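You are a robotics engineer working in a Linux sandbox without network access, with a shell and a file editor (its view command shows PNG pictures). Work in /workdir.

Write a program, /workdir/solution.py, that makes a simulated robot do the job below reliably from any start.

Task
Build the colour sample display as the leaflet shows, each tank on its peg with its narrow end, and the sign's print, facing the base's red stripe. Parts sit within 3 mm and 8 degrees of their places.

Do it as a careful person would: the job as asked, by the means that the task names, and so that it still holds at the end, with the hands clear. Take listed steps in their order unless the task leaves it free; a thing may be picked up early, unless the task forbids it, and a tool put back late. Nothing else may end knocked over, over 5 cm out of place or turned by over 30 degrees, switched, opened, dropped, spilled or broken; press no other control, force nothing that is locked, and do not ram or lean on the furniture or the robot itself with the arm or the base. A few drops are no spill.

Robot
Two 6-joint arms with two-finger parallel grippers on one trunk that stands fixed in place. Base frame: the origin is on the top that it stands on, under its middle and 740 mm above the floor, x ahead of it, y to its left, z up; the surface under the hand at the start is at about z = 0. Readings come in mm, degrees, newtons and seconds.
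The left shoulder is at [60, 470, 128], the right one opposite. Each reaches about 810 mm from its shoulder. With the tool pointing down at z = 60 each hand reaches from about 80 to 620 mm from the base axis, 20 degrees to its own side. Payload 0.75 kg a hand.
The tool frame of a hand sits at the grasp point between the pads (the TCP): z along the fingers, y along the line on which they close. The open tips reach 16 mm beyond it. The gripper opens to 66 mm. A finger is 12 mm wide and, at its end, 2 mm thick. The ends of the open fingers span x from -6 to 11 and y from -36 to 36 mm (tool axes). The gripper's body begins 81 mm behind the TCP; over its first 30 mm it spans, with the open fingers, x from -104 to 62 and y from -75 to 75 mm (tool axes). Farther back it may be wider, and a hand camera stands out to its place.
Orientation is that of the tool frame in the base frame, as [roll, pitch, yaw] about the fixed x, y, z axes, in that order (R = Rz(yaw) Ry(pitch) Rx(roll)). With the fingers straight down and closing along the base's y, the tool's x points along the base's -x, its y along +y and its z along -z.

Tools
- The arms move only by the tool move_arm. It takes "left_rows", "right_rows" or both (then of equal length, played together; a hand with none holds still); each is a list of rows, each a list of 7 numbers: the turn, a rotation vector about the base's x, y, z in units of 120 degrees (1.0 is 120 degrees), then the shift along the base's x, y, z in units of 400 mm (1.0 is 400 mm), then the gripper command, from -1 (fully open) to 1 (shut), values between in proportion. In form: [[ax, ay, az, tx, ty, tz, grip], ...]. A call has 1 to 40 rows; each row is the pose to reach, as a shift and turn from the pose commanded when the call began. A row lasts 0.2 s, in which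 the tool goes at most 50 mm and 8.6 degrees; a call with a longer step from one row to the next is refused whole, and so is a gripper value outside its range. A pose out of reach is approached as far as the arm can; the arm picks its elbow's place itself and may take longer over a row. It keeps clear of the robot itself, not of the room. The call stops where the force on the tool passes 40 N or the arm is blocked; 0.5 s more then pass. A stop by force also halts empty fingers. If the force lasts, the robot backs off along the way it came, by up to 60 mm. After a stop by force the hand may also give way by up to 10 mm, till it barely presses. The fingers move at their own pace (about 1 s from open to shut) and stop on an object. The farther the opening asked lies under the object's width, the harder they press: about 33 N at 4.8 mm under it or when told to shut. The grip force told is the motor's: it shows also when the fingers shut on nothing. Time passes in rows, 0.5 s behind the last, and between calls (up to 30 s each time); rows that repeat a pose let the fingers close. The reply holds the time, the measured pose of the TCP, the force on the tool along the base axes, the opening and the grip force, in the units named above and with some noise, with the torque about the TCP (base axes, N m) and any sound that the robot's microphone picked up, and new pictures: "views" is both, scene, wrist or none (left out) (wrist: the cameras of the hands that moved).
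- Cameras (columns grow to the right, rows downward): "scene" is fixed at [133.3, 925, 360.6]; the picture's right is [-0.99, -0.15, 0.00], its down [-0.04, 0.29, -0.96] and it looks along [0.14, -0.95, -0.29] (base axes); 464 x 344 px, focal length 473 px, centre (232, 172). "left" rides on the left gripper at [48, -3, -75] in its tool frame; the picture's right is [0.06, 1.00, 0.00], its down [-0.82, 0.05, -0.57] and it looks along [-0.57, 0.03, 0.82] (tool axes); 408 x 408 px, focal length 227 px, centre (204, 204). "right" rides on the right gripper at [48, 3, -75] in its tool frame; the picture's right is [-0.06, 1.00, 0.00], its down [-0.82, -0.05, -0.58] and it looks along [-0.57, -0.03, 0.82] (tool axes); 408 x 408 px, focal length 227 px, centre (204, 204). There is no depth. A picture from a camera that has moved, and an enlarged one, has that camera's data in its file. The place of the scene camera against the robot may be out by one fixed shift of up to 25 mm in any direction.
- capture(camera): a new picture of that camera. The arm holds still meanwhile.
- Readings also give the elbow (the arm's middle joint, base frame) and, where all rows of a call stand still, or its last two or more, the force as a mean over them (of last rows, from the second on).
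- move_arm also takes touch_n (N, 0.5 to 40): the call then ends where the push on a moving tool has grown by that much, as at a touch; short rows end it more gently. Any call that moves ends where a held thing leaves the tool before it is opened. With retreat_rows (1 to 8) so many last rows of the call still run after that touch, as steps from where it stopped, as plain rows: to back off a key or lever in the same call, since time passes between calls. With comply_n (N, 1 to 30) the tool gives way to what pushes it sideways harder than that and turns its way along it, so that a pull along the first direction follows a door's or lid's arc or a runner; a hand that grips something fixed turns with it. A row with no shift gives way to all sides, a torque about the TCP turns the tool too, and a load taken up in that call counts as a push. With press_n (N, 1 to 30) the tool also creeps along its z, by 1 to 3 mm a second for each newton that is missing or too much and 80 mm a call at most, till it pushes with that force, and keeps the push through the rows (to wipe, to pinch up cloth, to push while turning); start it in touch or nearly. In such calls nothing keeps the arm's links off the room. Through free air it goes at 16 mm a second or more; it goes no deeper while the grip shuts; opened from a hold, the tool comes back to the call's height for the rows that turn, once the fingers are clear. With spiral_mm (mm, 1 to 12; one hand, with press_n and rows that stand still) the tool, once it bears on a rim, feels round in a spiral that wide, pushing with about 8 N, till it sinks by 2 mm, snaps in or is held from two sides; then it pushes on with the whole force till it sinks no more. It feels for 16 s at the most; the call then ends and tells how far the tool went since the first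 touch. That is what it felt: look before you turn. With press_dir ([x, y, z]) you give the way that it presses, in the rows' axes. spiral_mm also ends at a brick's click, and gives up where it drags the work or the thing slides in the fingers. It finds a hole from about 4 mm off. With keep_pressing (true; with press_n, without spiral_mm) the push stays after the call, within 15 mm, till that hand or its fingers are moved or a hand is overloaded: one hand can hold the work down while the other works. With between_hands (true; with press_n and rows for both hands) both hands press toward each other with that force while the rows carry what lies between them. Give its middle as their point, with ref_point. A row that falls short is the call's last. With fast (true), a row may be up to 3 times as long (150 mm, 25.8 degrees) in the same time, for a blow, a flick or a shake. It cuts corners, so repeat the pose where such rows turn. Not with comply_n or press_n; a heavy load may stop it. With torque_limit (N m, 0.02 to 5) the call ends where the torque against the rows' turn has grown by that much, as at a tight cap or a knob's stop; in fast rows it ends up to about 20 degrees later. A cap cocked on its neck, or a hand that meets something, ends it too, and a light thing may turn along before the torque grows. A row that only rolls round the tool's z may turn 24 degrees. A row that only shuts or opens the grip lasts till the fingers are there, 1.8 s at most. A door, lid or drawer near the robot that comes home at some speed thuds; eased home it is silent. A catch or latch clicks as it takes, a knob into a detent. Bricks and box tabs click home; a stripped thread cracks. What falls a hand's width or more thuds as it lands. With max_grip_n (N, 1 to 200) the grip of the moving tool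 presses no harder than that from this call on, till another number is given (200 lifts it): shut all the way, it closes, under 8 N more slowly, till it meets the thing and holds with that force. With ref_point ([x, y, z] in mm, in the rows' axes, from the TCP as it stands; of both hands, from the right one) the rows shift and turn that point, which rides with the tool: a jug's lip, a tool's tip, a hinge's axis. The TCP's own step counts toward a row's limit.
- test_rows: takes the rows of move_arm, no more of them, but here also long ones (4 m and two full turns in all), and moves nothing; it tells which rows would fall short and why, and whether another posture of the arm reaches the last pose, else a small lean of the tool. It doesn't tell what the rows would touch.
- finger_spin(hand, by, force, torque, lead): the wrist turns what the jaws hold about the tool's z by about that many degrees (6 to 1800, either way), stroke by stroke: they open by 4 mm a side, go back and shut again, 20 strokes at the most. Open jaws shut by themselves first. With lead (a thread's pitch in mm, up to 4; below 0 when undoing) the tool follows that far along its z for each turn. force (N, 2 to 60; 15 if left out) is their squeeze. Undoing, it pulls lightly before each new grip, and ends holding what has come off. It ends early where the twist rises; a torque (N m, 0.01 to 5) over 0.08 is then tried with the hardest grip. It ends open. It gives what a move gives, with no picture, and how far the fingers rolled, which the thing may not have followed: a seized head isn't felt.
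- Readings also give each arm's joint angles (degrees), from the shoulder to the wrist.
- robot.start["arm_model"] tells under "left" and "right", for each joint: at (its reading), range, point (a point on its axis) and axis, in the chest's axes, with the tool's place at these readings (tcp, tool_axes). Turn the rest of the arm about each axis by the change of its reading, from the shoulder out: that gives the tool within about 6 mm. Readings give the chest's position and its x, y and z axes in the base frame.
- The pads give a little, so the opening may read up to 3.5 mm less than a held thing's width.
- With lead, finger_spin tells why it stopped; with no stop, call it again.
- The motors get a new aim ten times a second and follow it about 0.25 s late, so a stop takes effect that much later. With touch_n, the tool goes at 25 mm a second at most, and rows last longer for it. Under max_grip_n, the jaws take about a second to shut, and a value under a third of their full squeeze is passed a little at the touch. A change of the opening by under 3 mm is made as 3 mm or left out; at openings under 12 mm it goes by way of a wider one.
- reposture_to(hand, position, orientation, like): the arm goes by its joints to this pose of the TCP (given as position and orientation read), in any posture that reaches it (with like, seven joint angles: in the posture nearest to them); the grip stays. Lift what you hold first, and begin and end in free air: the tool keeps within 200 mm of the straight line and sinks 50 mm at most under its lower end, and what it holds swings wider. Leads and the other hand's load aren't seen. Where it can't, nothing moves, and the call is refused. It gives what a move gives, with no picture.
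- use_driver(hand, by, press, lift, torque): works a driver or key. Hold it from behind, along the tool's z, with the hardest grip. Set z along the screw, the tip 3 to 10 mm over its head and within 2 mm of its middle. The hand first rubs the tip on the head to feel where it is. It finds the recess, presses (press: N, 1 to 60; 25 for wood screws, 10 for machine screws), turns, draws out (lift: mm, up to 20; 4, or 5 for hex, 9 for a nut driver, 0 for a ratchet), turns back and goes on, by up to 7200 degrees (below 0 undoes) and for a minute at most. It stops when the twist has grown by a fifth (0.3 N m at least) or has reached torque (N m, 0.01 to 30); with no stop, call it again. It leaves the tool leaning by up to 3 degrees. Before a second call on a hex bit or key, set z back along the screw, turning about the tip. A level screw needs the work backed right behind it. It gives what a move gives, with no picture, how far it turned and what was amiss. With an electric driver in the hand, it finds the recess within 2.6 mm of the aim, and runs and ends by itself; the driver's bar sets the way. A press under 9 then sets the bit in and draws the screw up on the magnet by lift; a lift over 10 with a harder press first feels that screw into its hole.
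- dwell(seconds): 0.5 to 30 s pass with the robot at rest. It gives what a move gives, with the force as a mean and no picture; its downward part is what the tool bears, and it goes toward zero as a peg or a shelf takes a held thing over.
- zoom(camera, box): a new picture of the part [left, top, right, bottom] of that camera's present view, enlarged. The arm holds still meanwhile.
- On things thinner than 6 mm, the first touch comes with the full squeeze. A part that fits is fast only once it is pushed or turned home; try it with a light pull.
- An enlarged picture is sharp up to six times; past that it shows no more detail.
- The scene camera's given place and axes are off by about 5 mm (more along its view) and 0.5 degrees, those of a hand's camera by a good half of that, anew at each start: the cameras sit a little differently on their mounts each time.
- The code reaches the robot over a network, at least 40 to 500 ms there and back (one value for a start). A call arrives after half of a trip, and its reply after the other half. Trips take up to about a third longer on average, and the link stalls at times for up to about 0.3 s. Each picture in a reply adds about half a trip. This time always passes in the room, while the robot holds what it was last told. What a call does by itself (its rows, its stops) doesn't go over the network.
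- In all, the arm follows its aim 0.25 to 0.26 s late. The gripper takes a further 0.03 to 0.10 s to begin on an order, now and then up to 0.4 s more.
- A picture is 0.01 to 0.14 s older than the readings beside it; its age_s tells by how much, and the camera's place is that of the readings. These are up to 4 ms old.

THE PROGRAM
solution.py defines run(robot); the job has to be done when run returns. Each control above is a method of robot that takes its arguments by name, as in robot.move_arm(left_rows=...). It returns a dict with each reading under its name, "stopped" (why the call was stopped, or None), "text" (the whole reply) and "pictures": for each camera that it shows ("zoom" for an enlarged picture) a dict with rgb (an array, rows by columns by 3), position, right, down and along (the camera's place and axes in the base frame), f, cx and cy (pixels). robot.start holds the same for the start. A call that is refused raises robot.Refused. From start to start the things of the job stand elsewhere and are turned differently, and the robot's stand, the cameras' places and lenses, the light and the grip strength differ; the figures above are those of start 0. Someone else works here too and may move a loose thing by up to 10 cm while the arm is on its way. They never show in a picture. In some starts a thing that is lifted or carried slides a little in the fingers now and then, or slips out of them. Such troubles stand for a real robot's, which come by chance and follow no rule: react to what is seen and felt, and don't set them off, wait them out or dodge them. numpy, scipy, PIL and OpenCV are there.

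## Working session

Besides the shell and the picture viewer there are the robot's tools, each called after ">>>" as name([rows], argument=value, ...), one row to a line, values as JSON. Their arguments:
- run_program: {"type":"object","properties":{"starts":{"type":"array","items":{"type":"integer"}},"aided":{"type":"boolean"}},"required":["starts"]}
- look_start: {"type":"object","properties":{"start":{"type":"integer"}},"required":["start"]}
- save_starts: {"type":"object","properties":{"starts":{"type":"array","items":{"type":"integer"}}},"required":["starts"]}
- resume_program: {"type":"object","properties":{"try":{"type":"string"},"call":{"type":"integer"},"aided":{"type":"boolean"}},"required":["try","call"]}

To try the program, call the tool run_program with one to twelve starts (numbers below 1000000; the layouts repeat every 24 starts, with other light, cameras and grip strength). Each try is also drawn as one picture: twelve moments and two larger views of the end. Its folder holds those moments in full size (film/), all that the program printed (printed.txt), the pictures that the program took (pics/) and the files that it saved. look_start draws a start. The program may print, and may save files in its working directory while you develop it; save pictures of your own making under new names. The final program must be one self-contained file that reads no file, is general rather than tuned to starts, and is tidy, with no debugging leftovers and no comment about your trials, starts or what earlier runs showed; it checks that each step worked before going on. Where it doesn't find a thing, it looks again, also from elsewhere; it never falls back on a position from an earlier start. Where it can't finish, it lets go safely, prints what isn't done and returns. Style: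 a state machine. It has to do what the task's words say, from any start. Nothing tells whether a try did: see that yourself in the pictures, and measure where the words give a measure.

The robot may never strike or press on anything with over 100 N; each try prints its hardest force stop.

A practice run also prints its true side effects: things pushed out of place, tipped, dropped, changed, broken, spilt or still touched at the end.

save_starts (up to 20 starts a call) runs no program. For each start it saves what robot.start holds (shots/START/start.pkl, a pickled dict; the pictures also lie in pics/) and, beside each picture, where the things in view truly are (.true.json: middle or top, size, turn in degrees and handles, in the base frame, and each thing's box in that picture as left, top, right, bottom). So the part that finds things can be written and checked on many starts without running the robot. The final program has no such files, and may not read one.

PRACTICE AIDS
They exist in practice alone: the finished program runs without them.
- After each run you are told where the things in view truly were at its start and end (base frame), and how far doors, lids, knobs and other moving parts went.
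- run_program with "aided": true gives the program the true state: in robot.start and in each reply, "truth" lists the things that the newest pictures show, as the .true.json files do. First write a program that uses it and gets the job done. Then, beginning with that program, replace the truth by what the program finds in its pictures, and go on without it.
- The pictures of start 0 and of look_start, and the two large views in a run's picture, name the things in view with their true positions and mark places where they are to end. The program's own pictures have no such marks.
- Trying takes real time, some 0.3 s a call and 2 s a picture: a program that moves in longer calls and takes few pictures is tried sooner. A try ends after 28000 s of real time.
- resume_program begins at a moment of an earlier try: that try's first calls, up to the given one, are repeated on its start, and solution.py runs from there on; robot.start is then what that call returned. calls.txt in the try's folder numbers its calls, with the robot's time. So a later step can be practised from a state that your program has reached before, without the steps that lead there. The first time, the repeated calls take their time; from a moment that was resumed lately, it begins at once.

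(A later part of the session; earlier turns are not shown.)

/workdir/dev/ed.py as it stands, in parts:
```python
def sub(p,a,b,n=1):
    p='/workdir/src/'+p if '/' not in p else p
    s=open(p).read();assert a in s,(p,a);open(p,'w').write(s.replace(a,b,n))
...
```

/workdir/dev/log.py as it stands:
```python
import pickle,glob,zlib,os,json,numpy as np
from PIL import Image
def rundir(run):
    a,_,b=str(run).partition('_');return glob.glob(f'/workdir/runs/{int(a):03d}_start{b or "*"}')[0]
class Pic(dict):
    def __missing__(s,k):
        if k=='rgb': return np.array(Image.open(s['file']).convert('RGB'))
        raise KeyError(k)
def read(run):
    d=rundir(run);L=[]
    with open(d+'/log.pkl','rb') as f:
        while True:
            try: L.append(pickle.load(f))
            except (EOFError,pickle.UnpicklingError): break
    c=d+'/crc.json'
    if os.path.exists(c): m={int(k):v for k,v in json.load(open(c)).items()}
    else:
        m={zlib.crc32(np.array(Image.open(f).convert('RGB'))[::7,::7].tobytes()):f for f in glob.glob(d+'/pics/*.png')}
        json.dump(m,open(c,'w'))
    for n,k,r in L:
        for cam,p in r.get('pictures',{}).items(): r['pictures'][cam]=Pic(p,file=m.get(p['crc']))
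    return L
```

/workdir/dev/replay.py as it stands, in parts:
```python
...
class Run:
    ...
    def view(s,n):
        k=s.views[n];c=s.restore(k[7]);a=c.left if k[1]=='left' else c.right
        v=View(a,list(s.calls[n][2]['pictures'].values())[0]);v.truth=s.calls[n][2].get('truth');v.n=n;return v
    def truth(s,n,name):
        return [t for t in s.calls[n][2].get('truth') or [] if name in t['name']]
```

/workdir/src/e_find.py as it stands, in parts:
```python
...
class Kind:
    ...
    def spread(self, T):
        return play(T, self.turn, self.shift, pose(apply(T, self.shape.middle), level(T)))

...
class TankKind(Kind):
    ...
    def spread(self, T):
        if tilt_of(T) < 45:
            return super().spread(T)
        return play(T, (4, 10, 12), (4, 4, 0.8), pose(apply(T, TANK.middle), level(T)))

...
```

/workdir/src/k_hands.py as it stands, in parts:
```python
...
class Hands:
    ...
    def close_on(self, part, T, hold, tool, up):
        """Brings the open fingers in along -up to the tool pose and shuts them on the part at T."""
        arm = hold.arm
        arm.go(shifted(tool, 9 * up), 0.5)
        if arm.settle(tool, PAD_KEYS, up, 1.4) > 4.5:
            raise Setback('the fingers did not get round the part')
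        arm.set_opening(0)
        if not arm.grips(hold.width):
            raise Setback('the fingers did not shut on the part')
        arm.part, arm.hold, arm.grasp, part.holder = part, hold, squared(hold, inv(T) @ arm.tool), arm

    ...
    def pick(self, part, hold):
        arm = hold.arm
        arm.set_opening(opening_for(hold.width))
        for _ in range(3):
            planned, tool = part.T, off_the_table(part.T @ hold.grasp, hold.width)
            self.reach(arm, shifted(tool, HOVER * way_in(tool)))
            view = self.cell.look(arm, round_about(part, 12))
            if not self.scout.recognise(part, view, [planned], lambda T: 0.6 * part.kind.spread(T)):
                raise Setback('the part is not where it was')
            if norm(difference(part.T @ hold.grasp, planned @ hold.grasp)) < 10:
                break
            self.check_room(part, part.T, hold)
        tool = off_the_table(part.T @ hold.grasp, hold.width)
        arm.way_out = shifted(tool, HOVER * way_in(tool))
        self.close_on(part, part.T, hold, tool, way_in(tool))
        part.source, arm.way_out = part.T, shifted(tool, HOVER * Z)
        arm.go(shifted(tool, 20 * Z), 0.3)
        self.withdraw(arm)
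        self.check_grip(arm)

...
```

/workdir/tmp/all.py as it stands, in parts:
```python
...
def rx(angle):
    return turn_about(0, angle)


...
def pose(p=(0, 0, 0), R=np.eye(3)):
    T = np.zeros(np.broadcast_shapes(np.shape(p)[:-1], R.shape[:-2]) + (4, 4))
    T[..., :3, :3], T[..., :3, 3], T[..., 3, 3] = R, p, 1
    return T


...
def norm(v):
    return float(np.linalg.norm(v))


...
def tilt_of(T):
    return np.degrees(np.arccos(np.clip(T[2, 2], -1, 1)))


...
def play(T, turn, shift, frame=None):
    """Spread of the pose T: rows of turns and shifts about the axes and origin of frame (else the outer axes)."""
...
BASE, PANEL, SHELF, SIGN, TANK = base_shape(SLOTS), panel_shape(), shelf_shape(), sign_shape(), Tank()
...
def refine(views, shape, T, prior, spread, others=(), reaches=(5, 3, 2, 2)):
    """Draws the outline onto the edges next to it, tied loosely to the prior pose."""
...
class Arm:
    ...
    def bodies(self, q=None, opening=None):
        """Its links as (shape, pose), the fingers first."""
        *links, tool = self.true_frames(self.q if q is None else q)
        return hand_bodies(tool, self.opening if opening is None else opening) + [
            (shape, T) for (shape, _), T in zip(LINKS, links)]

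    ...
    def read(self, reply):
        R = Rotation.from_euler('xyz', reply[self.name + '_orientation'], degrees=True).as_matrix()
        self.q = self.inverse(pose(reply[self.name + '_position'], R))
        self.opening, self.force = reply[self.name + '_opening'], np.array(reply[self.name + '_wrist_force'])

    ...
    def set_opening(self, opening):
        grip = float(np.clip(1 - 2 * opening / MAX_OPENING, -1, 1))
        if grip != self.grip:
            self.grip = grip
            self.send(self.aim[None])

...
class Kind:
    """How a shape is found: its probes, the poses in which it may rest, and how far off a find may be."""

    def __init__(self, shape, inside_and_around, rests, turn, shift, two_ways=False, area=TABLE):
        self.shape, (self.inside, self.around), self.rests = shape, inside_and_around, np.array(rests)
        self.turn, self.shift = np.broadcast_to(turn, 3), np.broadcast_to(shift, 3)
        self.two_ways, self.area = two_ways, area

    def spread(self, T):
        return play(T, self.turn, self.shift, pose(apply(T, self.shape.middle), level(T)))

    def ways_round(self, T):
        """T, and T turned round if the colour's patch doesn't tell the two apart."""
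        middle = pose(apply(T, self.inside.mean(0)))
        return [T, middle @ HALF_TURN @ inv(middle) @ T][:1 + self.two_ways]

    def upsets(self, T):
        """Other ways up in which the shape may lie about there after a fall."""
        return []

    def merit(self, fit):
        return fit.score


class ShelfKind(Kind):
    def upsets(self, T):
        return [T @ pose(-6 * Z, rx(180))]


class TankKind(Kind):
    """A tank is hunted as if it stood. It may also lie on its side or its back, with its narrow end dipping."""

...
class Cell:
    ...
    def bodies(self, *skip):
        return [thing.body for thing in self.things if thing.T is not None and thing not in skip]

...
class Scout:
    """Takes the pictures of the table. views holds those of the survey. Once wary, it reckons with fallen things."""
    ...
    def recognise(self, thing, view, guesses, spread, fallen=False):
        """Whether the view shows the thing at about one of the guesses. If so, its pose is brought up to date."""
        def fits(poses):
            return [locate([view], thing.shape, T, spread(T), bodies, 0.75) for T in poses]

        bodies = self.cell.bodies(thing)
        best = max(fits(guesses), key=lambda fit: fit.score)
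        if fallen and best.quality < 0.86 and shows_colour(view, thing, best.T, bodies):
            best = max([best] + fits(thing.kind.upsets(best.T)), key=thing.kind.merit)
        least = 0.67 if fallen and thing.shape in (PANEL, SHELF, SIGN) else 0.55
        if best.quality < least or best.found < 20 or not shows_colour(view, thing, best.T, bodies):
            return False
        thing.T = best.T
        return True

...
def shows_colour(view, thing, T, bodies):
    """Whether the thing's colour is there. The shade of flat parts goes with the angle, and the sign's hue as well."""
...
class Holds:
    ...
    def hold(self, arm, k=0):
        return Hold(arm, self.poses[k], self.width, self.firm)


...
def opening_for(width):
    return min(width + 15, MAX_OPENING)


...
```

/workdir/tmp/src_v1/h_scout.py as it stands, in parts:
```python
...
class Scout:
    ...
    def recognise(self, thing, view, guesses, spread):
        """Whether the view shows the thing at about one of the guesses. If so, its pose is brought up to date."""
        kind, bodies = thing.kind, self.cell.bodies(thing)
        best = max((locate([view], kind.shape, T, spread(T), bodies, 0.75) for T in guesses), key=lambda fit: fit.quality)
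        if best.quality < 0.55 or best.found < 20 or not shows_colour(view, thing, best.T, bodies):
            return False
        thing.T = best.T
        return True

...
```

```bash
cd /workdir; cat dev/x6.py | head -120; cat dev/x10.py; grep -n "FORCED" runs/019_start41/trace.txt runs/019_start43/trace.txt; wc runs/019_start41/trace.txt
```

```text
# development harness: traces what the program does
import time,pickle,traceback,os
np.set_printoptions(precision=1,suppress=True,linewidth=220)
TR=open('trace.txt','w');CTX={'t':0,'n':0}
def say(*a): print(f"[{CTX['n']} {CTX['t']:.0f}s]",*a,file=TR,flush=True)
class Rec2(Recorder):
    def _put(s,name,kw,r):
        if name!='start': CTX['n']+=1
        CTX['t']=r.get('time',CTX['t']);CTX['last']=r;CTX.setdefault('tr',{}).update({'display base':t for t in r.get('truth') or [] if 'display base' in t['name']});super()._put(name,kw,r)
def wrap(owner,name,after=None,before=None):
    f=owner[name] if isinstance(owner,dict) else getattr(owner,name)
    def g(*a,**k):
        if before: before(*a,**k)
        t=time.process_time();r=f(*a,**k)
        if after: after(r,time.process_time()-t,*a,**k)
        return r
    g.__name__=name
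    if isinstance(owner,dict): owner[name]=g
    else: setattr(owner,name,g)
def P(T): return 'None' if T is None else f'{T[:3,3]} y{yaw_of(T):.1f} t{tilt_of(T):.1f}'
def snapshot(b):
    c=b.cell
    return dict(arms=[{k:getattr(a,k) for k in('errors','slop','wood','grasp','q','aim','grip','opening','way_out')}|{'part':a.part and c.things.index(a.part)}|(dict(held=a.hold.grasp,width=a.hold.width,firm=a.hold.firm) if a.hold else {}) for a in c.arms],
                things=[(t.T,t.seated) for t in c.things],walls=c.walls.T,part=b.part and c.things.index(b.part),plain=b.scout.plain,more=[(t.source,t.near) for t in c.things])
def instrument(robot,b):
    c=b.cell
    for st in 'survey calibrate take_stock choose_part find_part find_display find_rack make_plan pick hand_over relay seat put_aside review finish'.split():
        if hasattr(Builder,st): wrap(Builder,st,before=lambda s,st=st:(robot.note('state',st,CTX['n'],snapshot(s)),say('==',st,s.part.name if s.part else '') if st not in('choose_part','make_plan') else 0))
    wrap(Builder,'recover',before=lambda s,e:say('!!! SETBACK',e,'openings',[a.opening for a in c.arms]))
    def looked(v,t,cell,arm,points=None): v.n=CTX['n'];robot.note('view',arm.name,v.q,arm.opening,arm.other.q,arm.other.opening,v.n,snapshot(b))
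    wrap(Cell,'look',looked)
    wrap(Scout,'identify',lambda r,t,s,th,V,*a:say(' identify',th.name,P(r),f'{t:.1f}s'))
    wrap(Scout,'recognise',lambda r,t,s,th,v,G,*a:say(' recognise',th.name,r,P(th.T),'d',difference(th.T,G[0]),'q',CTX['q'][CTX['q0']:],f'{t:.1f}s'),lambda *a:CTX.update(q0=len(CTX['q'])))
    CTX['q']=[]
    def located(f,t,V,shape,T,*a,**k):
        CTX['q'].append(round(float(f.quality),2))
        if c.base.T is not None: robot.note('fit',[getattr(v,'n',0) for v in V],[v.T for v in V],next((n for n in('PANEL','SHELF','SIGN','TANK','BASE','LEAFLET') if globals()[n] is shape),'GROUP'),T,f.T,f.quality,CTX['n'])
        CTX.setdefault('fits',[]).append((f,T))
    wrap(globals(),'locate',located)
    def measured(G,t,g,part,place,views,sp):
        F=CTX['fits'][CTX['f0']:];rel=difference(inv(G.place)@G.T,np.eye(4));f=G.fit
        robot.note('measure',c.things.index(part),f.T,G.place,CTX['n'])
        say('  gauge',' '.join(f'a{x.quality:.2f}/{x.found:.0f}/{norm(apply(x.T@inv(T),f.T[:3,3])-f.T[:3,3]):.1f}' for x,T in F[:len(views)]),f'q {f.quality:.2f}/{f.found:.0f} slid',difference(f.T,CTX['T0']),'rel',rel,'true',TRUE(part,G.T),f'{t:.1f}s')
    def TRUE(part,T):
        key={PANEL:'side panel',SHELF:'pegged',SIGN:'header'}.get(part.shape,part.colour+' sample');tr=CTX.get('tr',{})
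        ts=[t for t in CTX['last'].get('truth') or [] if key in t['name']]
        if not ts or 'display base' not in tr: return ''
        t=min(ts,key=lambda t:norm(np.array(t['centre'])-apply(T,part.shape.middle)));bs=tr['display base'];B=pose(np.array(bs['centre'])+10*Z,rz(bs['yaw']))
        return apply(inv(B),t['centre'])-apply(part.place,np.array([0,0,13.4]) if part.shape is TANK else part.shape.middle),t['tilt']
    wrap(Gauge,'gauge',measured,lambda g,part,*a:CTX.update(f0=len(CTX.get('fits',[])),T0=part.body[1]))
    wrap(Gauge,'confirm',lambda r,t,*a:say('  confirm',r))
    wrap(Planner,'plan',lambda p,t,s,part:say(' plan',None if p is None else (f'{p.cost:.1f}',p.hold.arm.name,'H' if p.taker else 'D' if p.rest is None else f'R{tilt_of(p.goal):.0f}',p.hold.width,apply(p.hold.grasp,PAD),f'lean {180-tilt_of(p.hold.grasp):.0f}',f'goal {p.goal[:3,3]}'),f'{t:.1f}s'))
    def mark(*a,**k): CTX['n0']=CTX['n']
    wrap(Arm,'settle',lambda r,t,a,T,k,up,tol:say('  settle',CTX['n']-CTX['n0'],f'steps, off {r:.1f} F {a.force@up:.1f}'),mark)
    wrap(Arm,'press',lambda r,t,a,T,k:say('  press',CTX['n']-CTX['n0'],'steps',a.misses(T,k,Z)[0].mean(0),f'{a.misses(T,k,Z)[1]:.1f}','F',a.force),mark)
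    wrap(Hands,'close_on',lambda r,t,h,p,T,hold,*a:say('  closed',hold.arm.opening))
    wrap(Gauge,'post_observer',lambda r,t,*a:say('  observer',r,f'{t:.1f}s'))
    wrap(Scout,'calibrate',lambda r,t,s,arm,cal,n:say(' calibrated',arm.name,r,cal.agreement(arm),sum(v.arm is arm for v in cal.sightings),P(cal.base())))
    wrap(Scout,'measure_walls',lambda r,t,s:say(' walls',c.walls.T[:2,3]))
    wrap(Cell,'travel',lambda r,t,*a:r or say('  travel failed',f'{t:.1f}s'))
def run(robot):
    robot=Rec2(robot);b=Builder(robot);instrument(robot,b)
    if 'cell' in globals().get('HOOKS',{}): HOOKS['cell'](robot,b)
    try: b.run()
    except Exception: traceback.print_exc(file=TR);raise
    finally: robot.note('state','end',CTX['n'],snapshot(b));say('END',sum(p.seated for p in b.cell.parts),f'cpu {time.process_time():.0f}')
def forced(robot,b):
    c=b.cell;rng=np.random.default_rng(int(robot.start['left_position'][0]*10+robot.start['right_position'][0]*1000));pick=Hands.pick
    c.parts=c.panels+c.shelves+[c.sign];todo=c.panels+[c.shelves[rng.integers(2)],c.sign]
    def picked(s,part,hold):
        pick(s,part,hold);a=hold.arm
        if part in todo:
            todo.remove(part);k=rng.choice([0.3,3,8])
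            tool=nudge(shifted(a.tool,rng.uniform(-35,5)*Z),np.r_[rng.normal(0,k/2,2),0,rng.normal(0,k,2),0])
            if part.shape is SHELF: tool=a.tool@pose(PAD,rx(rng.choice([-35,35])))@pose(-PAD)
            if a.room(tool)>3: a.go(tool,0.5)
            say('FORCED DROP',part.name,k,P(part.body[1]));a.set_opening(hold.width+5);a.set_opening(0);s.check_grip(a)
    Hands.pick=picked
    def truth(s,*a):
        p=b.part
        if p is not None: say('   truth',[(t['centre'],t['yaw'],t['tilt']) for t in CTX['last'].get('truth') or [] if {PANEL:'side panel',SHELF:'pegged',SIGN:'header'}.get(p.shape,'?') in t['name']])
    wrap(Scout,'recognise',lambda *a:truth(*a))
HOOKS={'cell':forced}
runs/019_start41/trace.txt:30:[75 180s] FORCED DROP side panel 8.0 [301.  427.6  94.1] y-86.2 t1.2
runs/019_start41/trace.txt:60:[129 261s] FORCED DROP side panel 8.0 [303.3 470.   96.3] y-86.8 t4.4
runs/019_start41/trace.txt:113:[240 443s] FORCED DROP shelf 0.3 [274.3 252.3  98.6] y-5.7 t35.3
runs/019_start41/trace.txt:150:[320 591s] FORCED DROP sign 0.3 [302.3 366.8  48.9] y3.9 t4.6
runs/019_start43/trace.txt:30:[72 170s] FORCED DROP side panel 3.0 [346.9 321.5  92.1] y-95.4 t0.5
runs/019_start43/trace.txt:81:[159 310s] FORCED DROP side panel 0.3 [347.  369.8  67.5] y-95.8 t0.4
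runs/019_start43/trace.txt:134:[265 470s] FORCED DROP shelf 0.3 [ 308.4 -265.4   98.2] y-162.2 t33.6
runs/019_start43/trace.txt:178:[342 600s] FORCED DROP sign 3.0 [332.4 277.3  47.6] y-5.8 t2.7
  277  3343 19154 runs/019_start41/trace.txt
```

```bash
cd /workdir; cat dev/replay.py; cat dev/p3.py; cat dev/lib.py | head -70
```

```text
"""rebuilds cell state and views from a run's log"""
from fake import *
class Run:
    def __init__(s,run):
        s.L=log.read(run);s.start=int(str(run).split('_')[1]);s.calls=[None];s.views={};s.states=[];s.measures=[];s.fits=[]
        for n,k,r in s.L[1:]:
            if n!='note': s.calls.append((n,k,r))
            elif k[0]=='view': s.views[k[6]]=k
            elif k[0]=='state': s.states.append(k)
            elif k[0]=='measure': s.measures.append(k)
            elif k[0]=='fit': s.fits.append(k)
        f=Fake(0);f.start=s.L[0][2];f.r=dict(f.start);s.robot=f;s.cell=Cell(f)
    def restore(s,snap,c=None):
        c=c or s.cell
        for t,(T,seated) in zip(c.things,snap['things']): t.T,t.seated,t.holder=T,seated,None
        for a,d in zip(c.arms,snap['arms']):
            for k,v in d.items():
                if k!='part': setattr(a,k,v)
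            a.part=None if d['part'] is None else c.things[d['part']]
            if a.part:
                a.part.holder=a;G=a.grasp;y=np.round(G[:3,1]);Rr=Rotation.align_vectors([y],[G[:3,1]])[0].as_matrix()@G[:3,:3];p=apply(G,PAD)*(1-abs(y))
                a.hold=Hold(a,d.get('held',pose(p-Rr@PAD,Rr)),d['width'],d.get('firm',True))
        for t,m in zip(c.things,snap.get('more',[])): t.source,t.near=m[:2]
        c.walls.T=snap['walls'];s.part=None if snap['part'] is None else c.things[snap['part']];s.plain=snap['plain']
        return c
    def view(s,n):
        k=s.views[n];c=s.restore(k[7]);a=c.left if k[1]=='left' else c.right
        v=View(a,list(s.calls[n][2]['pictures'].values())[0]);v.truth=s.calls[n][2].get('truth');v.n=n;return v
    def truth(s,n,name):
        return [t for t in s.calls[n][2].get('truth') or [] if name in t['name']]
from replay import *
R=Run(sys.argv[1]);ims=[];key=sys.argv[2]
for n in map(int,sys.argv[3:]):
    v=R.view(n);c=R.cell;part=R.part;sc=Scout(c);sc.wary=True;part.T=None
    t=time.process_time();finds=hunt([v],part.kind,part.colour,c.known(part),c.rng)
    print(n,[(round(float(a),2),apply(T,part.shape.middle).round(),round(yaw_of(level(T))),round(tilt_of(T))) for a,T in finds[:4]],f'{time.process_time()-t:.1f}')
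    T=sc.identify(part,[v])
    im=v.rgb.copy()
    if T is not None:
        f=refine([v],part.shape,T,T,part.kind.spread(T),c.bodies(part));print('  ->',apply(T,part.shape.middle),f'{yaw_of(level(T)):.1f} {tilt_of(T):.1f} q {f.quality:.2f} {f.found:.0f}',[(t['centre'],t['tilt']) for t in R.truth(n,key)])
        im=draw(v,[(part.shape,T)],1,c.bodies(part))
    ims+=[im,np.where(coloured(v,part.colour)[...,None],255,v.rgb//2).astype(np.uint8)]
mont(ims,'../tmp/o.png',4,.8)
import sys,glob,os
sys.path[:0]=['/workdir/dev','/workdir/tmp']
exec(compile(''.join(open(f).read() for f in sorted(glob.glob('/workdir/src/*.py'))),'/workdir/tmp/all.py','exec'))
open('/workdir/tmp/all.py','w').write(''.join(open(f).read() for f in sorted(glob.glob('/workdir/src/*.py'))))
import log,time,pickle,json
from mont import mont
np.set_printoptions(precision=2,suppress=True,linewidth=200)
def camT(p):
    u,_,v=np.linalg.svd(np.array([p['right'],p['down'],p['along']],float).T);return pose(p['position'],u@v)
def draw(view,bodies,k=1,others=(),sp=4):
    im=cv2.resize(view.rgb,None,fx=k,fy=k,interpolation=cv2.INTER_CUBIC)
    for i,(sh,T) in enumerate(bodies):
        P,n=outline(view,sh,T,[b for j,b in enumerate(bodies) if j!=i]+list(others),sp)
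        if not len(P): continue
        uv=view.project(apply(T,P));o,w=view.edges_across(uv,n,2)
        for u,oo,ww in zip(uv,o,w):
            x,y=np.round((u+.5)*k-.5).astype(int);im[y:y+1+(k>1),x:x+1+(k>1)]=(0,255,0) if ww>.3 and abs(oo)<1.2 else (255,0,255)
    return im
```

```bash
cd /workdir; sed -n 108,150p runs/019_start41/trace.txt | cut -c1-230; echo; sed -n 130,178p runs/019_start43/trace.txt | cut -c1-230
```

```text
[229 425s] == pick shelf
[231 430s]  recognise shelf True [274.7 255.5  22.8] y-4.0 t4.5 d [ 1.2 -0.2 -0.2  0.9 -0.4  0.3] q [0.94] 0.1s
[231 430s]    truth [([280.0, 254.0, 23.0], -5.0, 5), ([259.0, 25.0, 57.0], -80.0, 0)]
[236 436s]   settle 4 steps, off 0.6 F 0.6
[237 438s]   closed 55.1
[240 443s] FORCED DROP shelf 0.3 [274.3 252.3  98.6] y-5.7 t35.3
[242 446s] !!! SETBACK the part has left the fingers openings [0.0, 66.0]
[244 449s] == find_part shelf
[247 454s]  recognise shelf False [274.7 255.5  22.8] y-4.0 t4.5 d [0. 0. 0. 0. 0. 0.] q [0.26, 0.27] 1.8s
[247 454s]    truth [([268.0, 291.0, 16.0], 8.0, 20), ([259.0, 25.0, 57.0], -80.0, 0)]
[248 454s]  identify shelf [268.4 292.3  19. ] y7.7 t5.9 0.5s
[250 460s]  recognise shelf True [264.4 289.8  12. ] y10.1 t167.9 d [172.2  24.1   0.7  -4.   -2.5  -7. ] q [0.81, 0.96] 0.4s
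[250 460s]    truth [([268.0, 291.0, 16.0], 8.0, 20), ([259.0, 25.0, 57.0], -80.0, 0)]
[250 460s]  plan ('15.8', 'left', 'H', 56, array([-50. ,  -0. ,  -3.1]), 'lean 150', 'goal [ 390.6 -100.5  307.7]') 0.4s
[250 460s] == pick shelf
[253 470s]  recognise shelf True [263.  289.8  10.6] y9.9 t160.8 d [-7.  -1.1  0.1 -1.4  0.  -1.4] q [0.98] 0.1s
[253 470s]    truth [([268.0, 291.0, 16.0], 8.0, 20), ([259.0, 25.0, 57.0], -80.0, 0)]
[258 477s]   settle 4 steps, off 1.6 F 18.4
[259 479s]   closed 55.1
[261 482s]  plan ('8.1', 'left', 'H', 56, array([-50.,  -0.,  -7.]), 'lean 150', 'goal [476.8 -50.7 250.3]') 0.2s
[261 482s] == hand_over shelf
[274 508s]   settle 5 steps, off 0.7 F 0.3
[275 509s]   closed 55.1
[278 514s]  plan ('1.1', 'right', 'D', 56, array([-0.2,  0. , -2.6]), 'lean 15', 'goal [318.6  38.1  94. ]') 0.2s
[278 514s] == seat shelf
[285 530s]   observer True 1.6s
[287 530s]   gauge a0.90/149/1.6 a0.87/424/1.3 q 0.49/268 slid [ 1.4  0.1 -0.   0.2 -0.7  1.7] rel [ 0.3  1.6  0.2 -0.  -7.9 80.2] true (array([-0.6, -8.6, 70.8]), 179) 3.0s
[290 536s]   gauge a0.89/280/1.9 a0.85/435/1.8 q 0.56/306 slid [-0.2 -0.8 -0.2  0.5 -0.2 -1.1] rel [ 1.  -0.4 -0.1  1.8 -4.5 19.8] true (array([ 1. , -4.8, 10.8]), 179) 2.8s
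[295 545s]   settle 5 steps, off 1.3 F -4.2
[301 552s]   press 6 steps [0.2 1.3 0. ] -0.6 F [-1.6 -3.2  6.4]
[303 552s]   gauge a0.90/254/1.7 a0.88/450/1.1 q 0.57/308 slid [-0.1 -0.8 -0.2  0.4  0.6 -0. ] rel [ 0.1  0.  -0.1 -0.4  0.3  0.7] true (array([-2.2, -0.2, -8.2]), 179) 3.0s
[308 560s]   gauge a0.89/575/1.3 a0.89/571/1.3 q 0.65/401 slid [0.2 0.2 0.  1.4 0.8 0.9] rel [-0.2  0.3 -0.1 -0.3  0.6  0.5] true (array([-0.1,  0.4, -8.2]), 180) 3.2s
[308 560s]   confirm True
[308 560s] == find_part sign
[310 572s]  recognise sign True [303.  369.4   4.6] y3.4 t4.0 d [-3.7 -0.8 -0.3 -2.7 -0.5 -1.4] q [0.96] 0.3s
[310 572s]    truth [([309.0, 370.0, 40.0], 3.0, 4)]
[310 572s]  plan ('2.5', 'left', 'D', 3, array([ 0. ,  0. , 51.3]), 'lean 15', 'goal [360.1  46.5  96. ]') 0.1s
[310 572s] == pick sign
[313 581s]  recognise sign True [303.  368.8   4.7] y4.0 t4.6 d [-0.6 -0.   0.6  0.  -0.6  0.2] q [0.76] 0.0s
[313 581s]    truth [([309.0, 370.0, 40.0], 3.0, 4)]
[316 586s]   settle 2 steps, off 0.6 F 3.5
[317 587s]   closed 1.7
[320 591s] FORCED DROP sign 0.3 [302.3 366.8  48.9] y3.9 t4.6

[258 459s]  recognise shelf True [ 308.9 -268.8   23.4] y-172.2 t0.4 d [-0.2  0.1  0.1  1.4  1.   0.9] q [0.9] 0.4s
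[258 459s]    truth [([178.0, -25.0, 57.0], 98.0, 0), ([303.0, -269.0, 23.0], 8.0, 0)]
[261 463s]   settle 2 steps, off 0.6 F 2.9
[262 465s]   closed 55.2
[265 470s] FORCED DROP shelf 0.3 [ 308.4 -265.4   98.2] y-162.2 t33.6
[267 473s] !!! SETBACK the part has left the fingers openings [66.0, 0.0]
[269 475s] == find_part shelf
[271 479s]  recognise shelf True [ 311.7 -306.6   21.5] y-127.4 t171.0 d [167.6  35.2   4.9   2.8 -37.9  -2. ] q [0.69, 0.88] 0.8s
[271 479s]    truth [([178.0, -25.0, 57.0], 98.0, 0), ([313.0, -308.0, 7.0], 16.0, 0)]
[271 479s]  plan ('10.8', 'right', 'H', 56, array([25. , -0. , -2.3]), 'lean 165', 'goal [254.4  25.1 321.3]') 0.4s
[271 479s] == pick shelf
[273 483s]  recognise shelf True [ 314.1 -305.2   19.9] y-133.1 t170.9 d [-0.4  0.3  0.3  2.4  1.4 -1.5] q [0.79] 0.1s
[273 483s]    truth [([178.0, -25.0, 57.0], 98.0, 0), ([313.0, -308.0, 7.0], 16.0, 0)]
[277 488s]   settle 3 steps, off 0.8 F 3.9
[278 490s] !!! SETBACK the fingers did not shut on the part openings [66.0, 0.0]
[280 493s] == find_part shelf
[283 498s]  recognise shelf True [ 320.7 -312.2    3.1] y-163.4 t176.5 d [  4.4   3.8   0.5   6.6  -7.  -16.8] q [0.98] 0.3s
[283 498s]    truth [([178.0, -25.0, 57.0], 98.0, 0), ([314.0, -313.0, 7.0], 17.0, 0)]
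[283 498s]  plan ('11.4', 'right', 'H', 56, array([25.,  0., -1.]), 'lean 180', 'goal [475.6  38.  313.4]') 0.4s
[283 498s] == pick shelf
[285 503s]  recognise shelf True [ 319.2 -312.3    1.4] y-41.3 t179.9 d [ 3.3  0.9  0.1 -1.5 -0.1 -1.7] q [0.98] 0.1s
[285 503s]    truth [([178.0, -25.0, 57.0], 98.0, 0), ([314.0, -313.0, 7.0], 17.0, 0)]
[288 507s]   settle 2 steps, off 1.2 F 7.3
[289 509s]   closed 55.4
[291 512s]  plan ('8.6', 'right', 'H', 56, array([25.4, -0. , -3.6]), 'lean 180', 'goal [ 337.2 -172.5  288.4]') 0.2s
[291 512s] == hand_over shelf
[298 528s]   settle 3 steps, off 1.1 F 11.2
[299 529s]   closed 55.2
[302 533s]  plan ('0.7', 'left', 'D', 56, array([-25.8,   0. ,  -3.4]), 'lean 15', 'goal [246.3 -15.4  94. ]') 0.2s
[302 533s] == seat shelf
[305 546s]   observer True 1.4s
[307 546s]   gauge a0.97/130/0.7 a0.90/197/2.2 q 0.59/324 slid [-0.2  0.3 -0.1 -0.1  0.3 -0.7] rel [-0.3  0.8  0.1 -1.7 -6.6 75.6] true (array([-3. , -6.4, 66.8]), 179) 2.9s
[310 551s]   gauge a0.88/185/0.8 a0.77/342/1.4 q 0.55/320 slid [ 0.2  0.2 -0.1 -0.1 -0.3  0.2] rel [ 0.2  0.4  0.2 -1.9 -6.3 22. ] true (array([-2.9, -5.4, 12.8]), 180) 3.1s
[315 560s]   settle 5 steps, off 1.7 F 2.2
[322 567s]   press 7 steps [ 0.5 -2.4  0. ] 1.0 F [-2.2  3.6  8.4]
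[324 567s]   gauge a0.91/185/1.3 a0.82/344/1.8 q 0.46/246 slid [ 0.6  0.7 -0.  -0.1 -0.1 -0.2] rel [-0.3  0.1 -0.   1.6  0.6  0. ] true (array([ 1.1,  1.1, -8.2]), 180) 3.2s
[329 574s]   gauge a0.92/358/0.7 a0.78/442/0.4 q 0.57/286 slid [ 0.1  0.1 -0.1  0.   0.   0.5] rel [-0.   0.1 -0.2  0.4  0.2  0.1] true (array([ 0.1,  1.3, -8.2]), 180) 2.8s
[329 574s]   gauge a0.92/360/0.7 a0.79/444/0.4 q 0.57/288 slid [ 0.1  0.1 -0.1 -0.  -0.1  0.8] rel [-0.1  0.1 -0.2  0.5  0.3  0.5] true (array([ 0.1,  1.3, -8.2]), 180) 2.9s
[329 574s]   confirm True
[329 574s] == find_part sign
[331 585s]  recognise sign True [329.8 281.2   3.4] y-5.7 t1.1 d [-1.1 -0.7 -0.5  0.6 -1.  -2.6] q [0.94] 0.4s
[331 585s]    truth [([324.0, 281.0, 40.0], -6.0, 0)]
[331 585s]  plan ('2.2', 'left', 'D', 3, array([ 0. ,  0. , 51.3]), 'lean 15', 'goal [287.8  -9.4  95.9]') 0.1s
[331 585s] == pick sign
[334 590s]  recognise sign True [329.3 279.2   5.4] y-5.4 t1.1 d [-0.2  0.6  0.3 -0.5 -1.9  2. ] q [0.98] 0.0s
[334 590s]    truth [([324.0, 281.0, 40.0], -6.0, 0)]
[338 595s]   settle 3 steps, off 1.3 F 0.5
[339 596s]   closed 1.9
[342 600s] FORCED DROP sign 3.0 [332.4 277.3  47.6] y-5.8 t2.7
```

```bash
cd /workdir; cp -r src tmp/src_ctx9; cat dev/ed.py; cat > dev/e1.py <<'EOF'
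from ed import *
sub('e_find','''class ShelfKind(Kind):
    def upsets(self, T):
        return [T @ pose(-6 * Z, rx(180))]
''','''class ShelfKind(Kind):
    """The plain underside fits the pegged face as well, so both ways up are always tried."""
    sure = np.inf

    def upsets(self, T):
        return [T @ pose(-6 * Z, rx(180))]
''')
sub('e_find','''    """How a shape is found: its probes, the poses in which it may rest, and how far off a find may be."""
''','''    """How a shape is found: its probes, the poses in which it may rest, and how far off a find may be."""
    sure = 0.86
''')
sub('h_scout','''        best = max(fits(guesses), key=lambda fit: fit.score)
        if fallen and best.quality < 0.86 and shows_colour(view, thing, best.T, bodies):
            best = max([best] + fits(thing.kind.upsets(best.T)), key=thing.kind.merit)
''','''        best = max(fits(guesses), key=lambda fit: fit.score)
        for _ in range(2 * fallen):
            if best.quality > kind.sure or not shows_colour(view, thing, best.T, bodies):
                break
            before, best = best, max([best] + fits(kind.upsets(best.T)), key=kind.merit)
            if best is before:
                break
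''')
sub('h_scout','''        bodies = self.cell.bodies(thing)
        best = max(fits(guesses)''','''        kind, bodies = thing.kind, self.cell.bodies(thing)
        best = max(fits(guesses)''')
EOF
python3 -c "import sys;sys.path.insert(0,'dev');exec(open('dev/e1.py').read())"
cat > dev/p5.py <<'EOF'
from replay import *
import re
for run in sys.argv[1:]:
    R=Run(run);r,s=run.split('_');out=[]
    for l in open(f'../runs/{int(r):03d}_start{s}/trace.txt'):
        m=re.match(r'\[(\d+) .*recognise shelf True',l)
        if not m: continue
        n=int(m.group(1));v=R.view(n);c=R.cell;part=R.part;sc=Scout(c)
        T=[f for f in R.fits if f[7]==n][0][4];part.T=T
        ok=sc.recognise(part,v,[T],part.kind.spread,True)
        a,b=(refine([v],SHELF,P,P,play(P,1,1),c.bodies(part)) for P in (part.T,part.kind.upsets(part.T)[0]))
        tr=min(R.truth(n,'pegged') or [dict(centre=[0,0,0],tilt=-1)],key=lambda t:norm(t['centre']-part.T[:3,3]))
        out.append(f'{n}:{"" if ok else "NO"}t{tilt_of(part.T):.0f}/{tr["tilt"]} {a.score:.0f}/{b.score:.0f}')
    print(run,*out,flush=True)
EOF
cd dev; (python3 p5.py 19_32 19_33 19_34 19_35 19_36 19_37 > ../tmp/a.txt 2>&1 &) ; python3 p5.py 19_38 19_39 19_40 19_41 19_42 19_43 16_8 16_9 16_10 16_11 16_12 16_13; cat ../tmp/a.txt
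```

```text
def sub(p,a,b,n=1):
    p='/workdir/src/'+p if '/' not in p else p
    s=open(p).read();assert a in s,(p,a);open(p,'w').write(s.replace(a,b,n))
def between(p,a,b,new):
    p='/workdir/src/'+p if '/' not in p else p
    s=open(p).read();i=s.index(a);j=len(s) if b is None else s.index(b,i);open(p,'w').write(s[:i]+new+s[j:])
19_38 214:t0/0 251/192 216:t0/0 275/188 233:t18/0 152/152 235:t1/0 292/232 237:t0/0 244/176 270:t6/6 267/206 274:t6/6 291/187
19_39
19_40 240:t0/0 220/171 242:t0/0 224/158 257:t3/0 186/180 259:t0/0 239/161 261:t1/0 249/163 294:t19/21 235/194 296:t21/21 152/107
19_41 192:t2/0 260/210 195:t1/0 266/187 229:t5/5 339/233 231:t5/5 245/172 250:t168/20 183/238 253:t160/20 192/269
19_42 224:t0/0 270/221 226:t0/0 277/186 261:t1/0 269/215 263:t0/0 283/187
19_43 218:t0/0 242/207 220:t0/0 171/114 256:t1/0 183/139 258:t0/0 261/188 271:t171/0 142/126 273:t0/0 329/266 283:t176/0 238/206 285:t180/0 191/292
16_8 150:t2/0 235/187 152:t0/0 267/188 190:t19/18 281/239 192:t18/18 240/188
16_9 150:t2/0 314/248 152:t0/0 241/170 186:t8/7 234/152 188:t5/7 228/144
16_10 168:t1/0 183/123 170:t0/0 156/116 213:t1/0 176/125 215:t0/0 255/187
16_11 169:t0/0 236/177 171:t0/0 286/188 204:t2/0 263/213 206:t1/0 245/181
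16_12 156:t8/10 267/229 158:t10/10 287/188 198:t2/0 276/246 200:t0/0 224/169
16_13 150:t2/0 261/206 152:t0/0 233/173 186:t1/0 195/148 188:t0/0 264/187
19_32 232:t0/0 287/226 235:t0/0 282/187 251:t2/0 279/219 253:t0/0 278/187 291:t18/18 299/240 294:t19/18 260/189
19_33 246:t1/0 280/228 248:t0/0 200/160 286:t7/7 177/140 288:t7/7 239/187 302:t3/2 121/78 304:t2/2 210/174 309:t3/2 178/123 311:t2/2 259/184 316:t2/2 256/204 318:t178/2 188/260 325:t2/2 149/115 327:t2/2 250/187
19_34 210:t2/0 274/220 212:t1/0 285/187 249:t2/0 286/230 251:t0/0 263/187 267:t5/4 206/141 269:t5/4 210/171 271:t6/4 204/153 274:t6/4 267/216 276:t6/4 157/96
19_35
19_36 239:t1/0 170/135 241:t0/0 209/151 256:t164/0 147/123 258:t5/0 253/251 268:t20/0 106/142 270:t0/0 192/165 272:t1/0 241/188 305:t9/10 203/169 307:t10/10 234/188
19_37 194:t0/0 259/213 196:t1/0 261/189 236:t0/0 283/241 239:t0/0 272/187 256:t1/0 272/206 258:t0/0 261/186Traceback (most recent call last):
  File "<string>", line 1, in <module>
    import sys;sys.path.insert(0,'dev');exec(open('dev/e1.py').read())
                                        ~~~~^^^^^^^^^^^^^^^^^^^^^^^^^^
  File "<string>", line 2, in <module>
  File "/workdir/dev/ed.py", line 3, in sub
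    s=open(p).read();assert a in s,(p,a);open(p,'w').write(s.replace(a,b,n))
      ~~~~^^^
FileNotFoundError: [Errno 2] No such file or directory: '/workdir/src/e_find'
```

```bash
cd /workdir; sed -i "s/'e_find'/'e_find.py'/; s/'h_scout'/'h_scout.py'/" dev/e1.py; python3 -c "import sys;sys.path.insert(0,'dev');exec(open('dev/e1.py').read())"
cd dev; (python3 p5.py 19_32 19_33 19_34 19_36 19_37 16_12 16_13 > ../tmp/a.txt 2>&1 &) ; python3 p5.py 19_38 19_40 19_41 19_42 19_43 16_8 16_9 16_10 16_11; sleep 5; cat ../tmp/a.txt
```

```text
19_38 214:t0/0 251/192 216:t0/0 275/188 233:t18/0 152/152 235:t1/0 292/232 237:t0/0 244/176 270:t6/6 267/206 274:t6/6 291/187
19_40 240:t0/0 220/171 242:t0/0 224/158 257:t3/0 186/180 259:t0/0 239/161 261:t1/0 249/163 294:t19/21 235/194 296:t21/21 152/107
19_41 192:t2/0 260/210 195:t1/0 266/187 229:t5/5 339/233 231:t5/5 245/172 250:t20/20 193/138 253:t21/20 268/192
19_42 224:t0/0 270/221 226:t0/0 277/186 261:t1/0 269/215 263:t0/0 283/187
19_43 218:t0/0 242/207 220:t0/0 171/114 256:t1/0 183/139 258:t0/0 261/188 271:t2/0 184/157 273:t0/0 329/266 283:t176/0 238/206 285:t0/0 292/192
16_8 150:t2/0 235/187 152:t0/0 267/188 190:t19/18 281/239 192:t18/18 240/188
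16_9 150:t2/0 314/248 152:t0/0 241/170 186:t8/7 234/152 188:t5/7 228/144
16_10 168:t1/0 183/123 170:t0/0 156/116 213:t1/0 176/125 215:t0/0 255/187
16_11 169:t0/0 236/177 171:t0/0 286/188 204:t2/0 263/213 206:t1/0 245/181
19_32 232:t0/0 287/226 235:t0/0 282/187 251:t2/0 279/219 253:t0/0 278/187 291:t18/18 299/240 294:t19/18 260/189
19_33 246:t1/0 280/228 248:t0/0 200/160 286:t7/7 177/140 288:t7/7 239/187 302:t3/2 121/78 304:t2/2 210/174 309:t3/2 178/123 311:t2/2 259/184 316:t2/2 256/204 318:t3/2 258/188 325:t2/2 149/115 327:t2/2 250/187
19_34 210:t2/0 274/220 212:t1/0 285/187 249:t2/0 286/230 251:t0/0 263/187 267:t5/4 206/141 269:t5/4 210/171 271:t6/4 204/153 274:t6/4 267/216 276:t6/4 157/96
19_36 239:t1/0 170/135 241:t0/0 209/151 256:t164/0 147/123 258:t5/0 253/251 268:t20/0 106/142 270:t0/0 192/165 272:t1/0 241/188 305:t9/10 203/169 307:t10/10 234/188
19_37 194:t0/0 259/213 196:t1/0 261/189 236:t0/0 283/241 239:t0/0 272/187 256:t1/0 272/206 258:t0/0 261/186
16_12 156:t8/10 267/229 158:t10/10 287/188 198:t2/0 276/246 200:t0/0 224/169
16_13 150:t2/0 261/206 152:t0/0 233/173 186:t1/0 195/148 188:t0/0 264/187
```

```bash
cd /workdir; cat > dev/e1.py <<'EOF'
from ed import *
sub('e_find.py','''        return [T @ pose(-6 * Z, rx(180))]
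''','''        return [T @ pose(-6 * Z, rx(180))]

    def merit(self, fit):
        return fit.score + 40 * (tilt_of(fit.T) < 90)
''')
sub('k_hands.py','''lambda T: 0.6 * part.kind.spread(T)):''','''lambda T: 0.6 * part.kind.spread(T), fallen):''')
sub('k_hands.py','''        arm = hold.arm
        arm.set_opening(opening_for(hold.width))
        for _ in range(3):''','''        arm, fallen = hold.arm, self.scout.wary and part.shape is SHELF
        arm.set_opening(opening_for(hold.width))
        for _ in range(3):''')
EOF
python3 -c "import sys;sys.path.insert(0,'dev');exec(open('dev/e1.py').read())"; cd dev; python3 p5.py 19_36 19_43; timeout 500 python3 f1.py 3 | tail -3; cd ..; python3 dev/build.py dev/x6.py
```

```text
19_36 239:t1/0 170/135 241:t0/0 209/151 256:t15/0 124/148 258:t5/0 253/251 268:t20/0 106/142 270:t0/0 192/165 272:t1/0 241/188 305:t9/10 203/169 307:t10/10 234/188
19_43 218:t0/0 242/207 220:t0/0 171/114 256:t1/0 183/139 258:t0/0 261/188 271:t2/0 184/157 273:t0/0 329/266 283:t1/0 217/164 285:t0/0 292/192
3 13 calls 535 rows 2355 64s ['shelf: the fingers did not get round the part', 'shelf: the fingers did not get round the part', 'purple tank: the fingers did not get round the part', 'purple tank: the fingers did not get round the part', 'black tank: the fingers did not get round the part', 'white tank: the fingers did not get round the part']
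```

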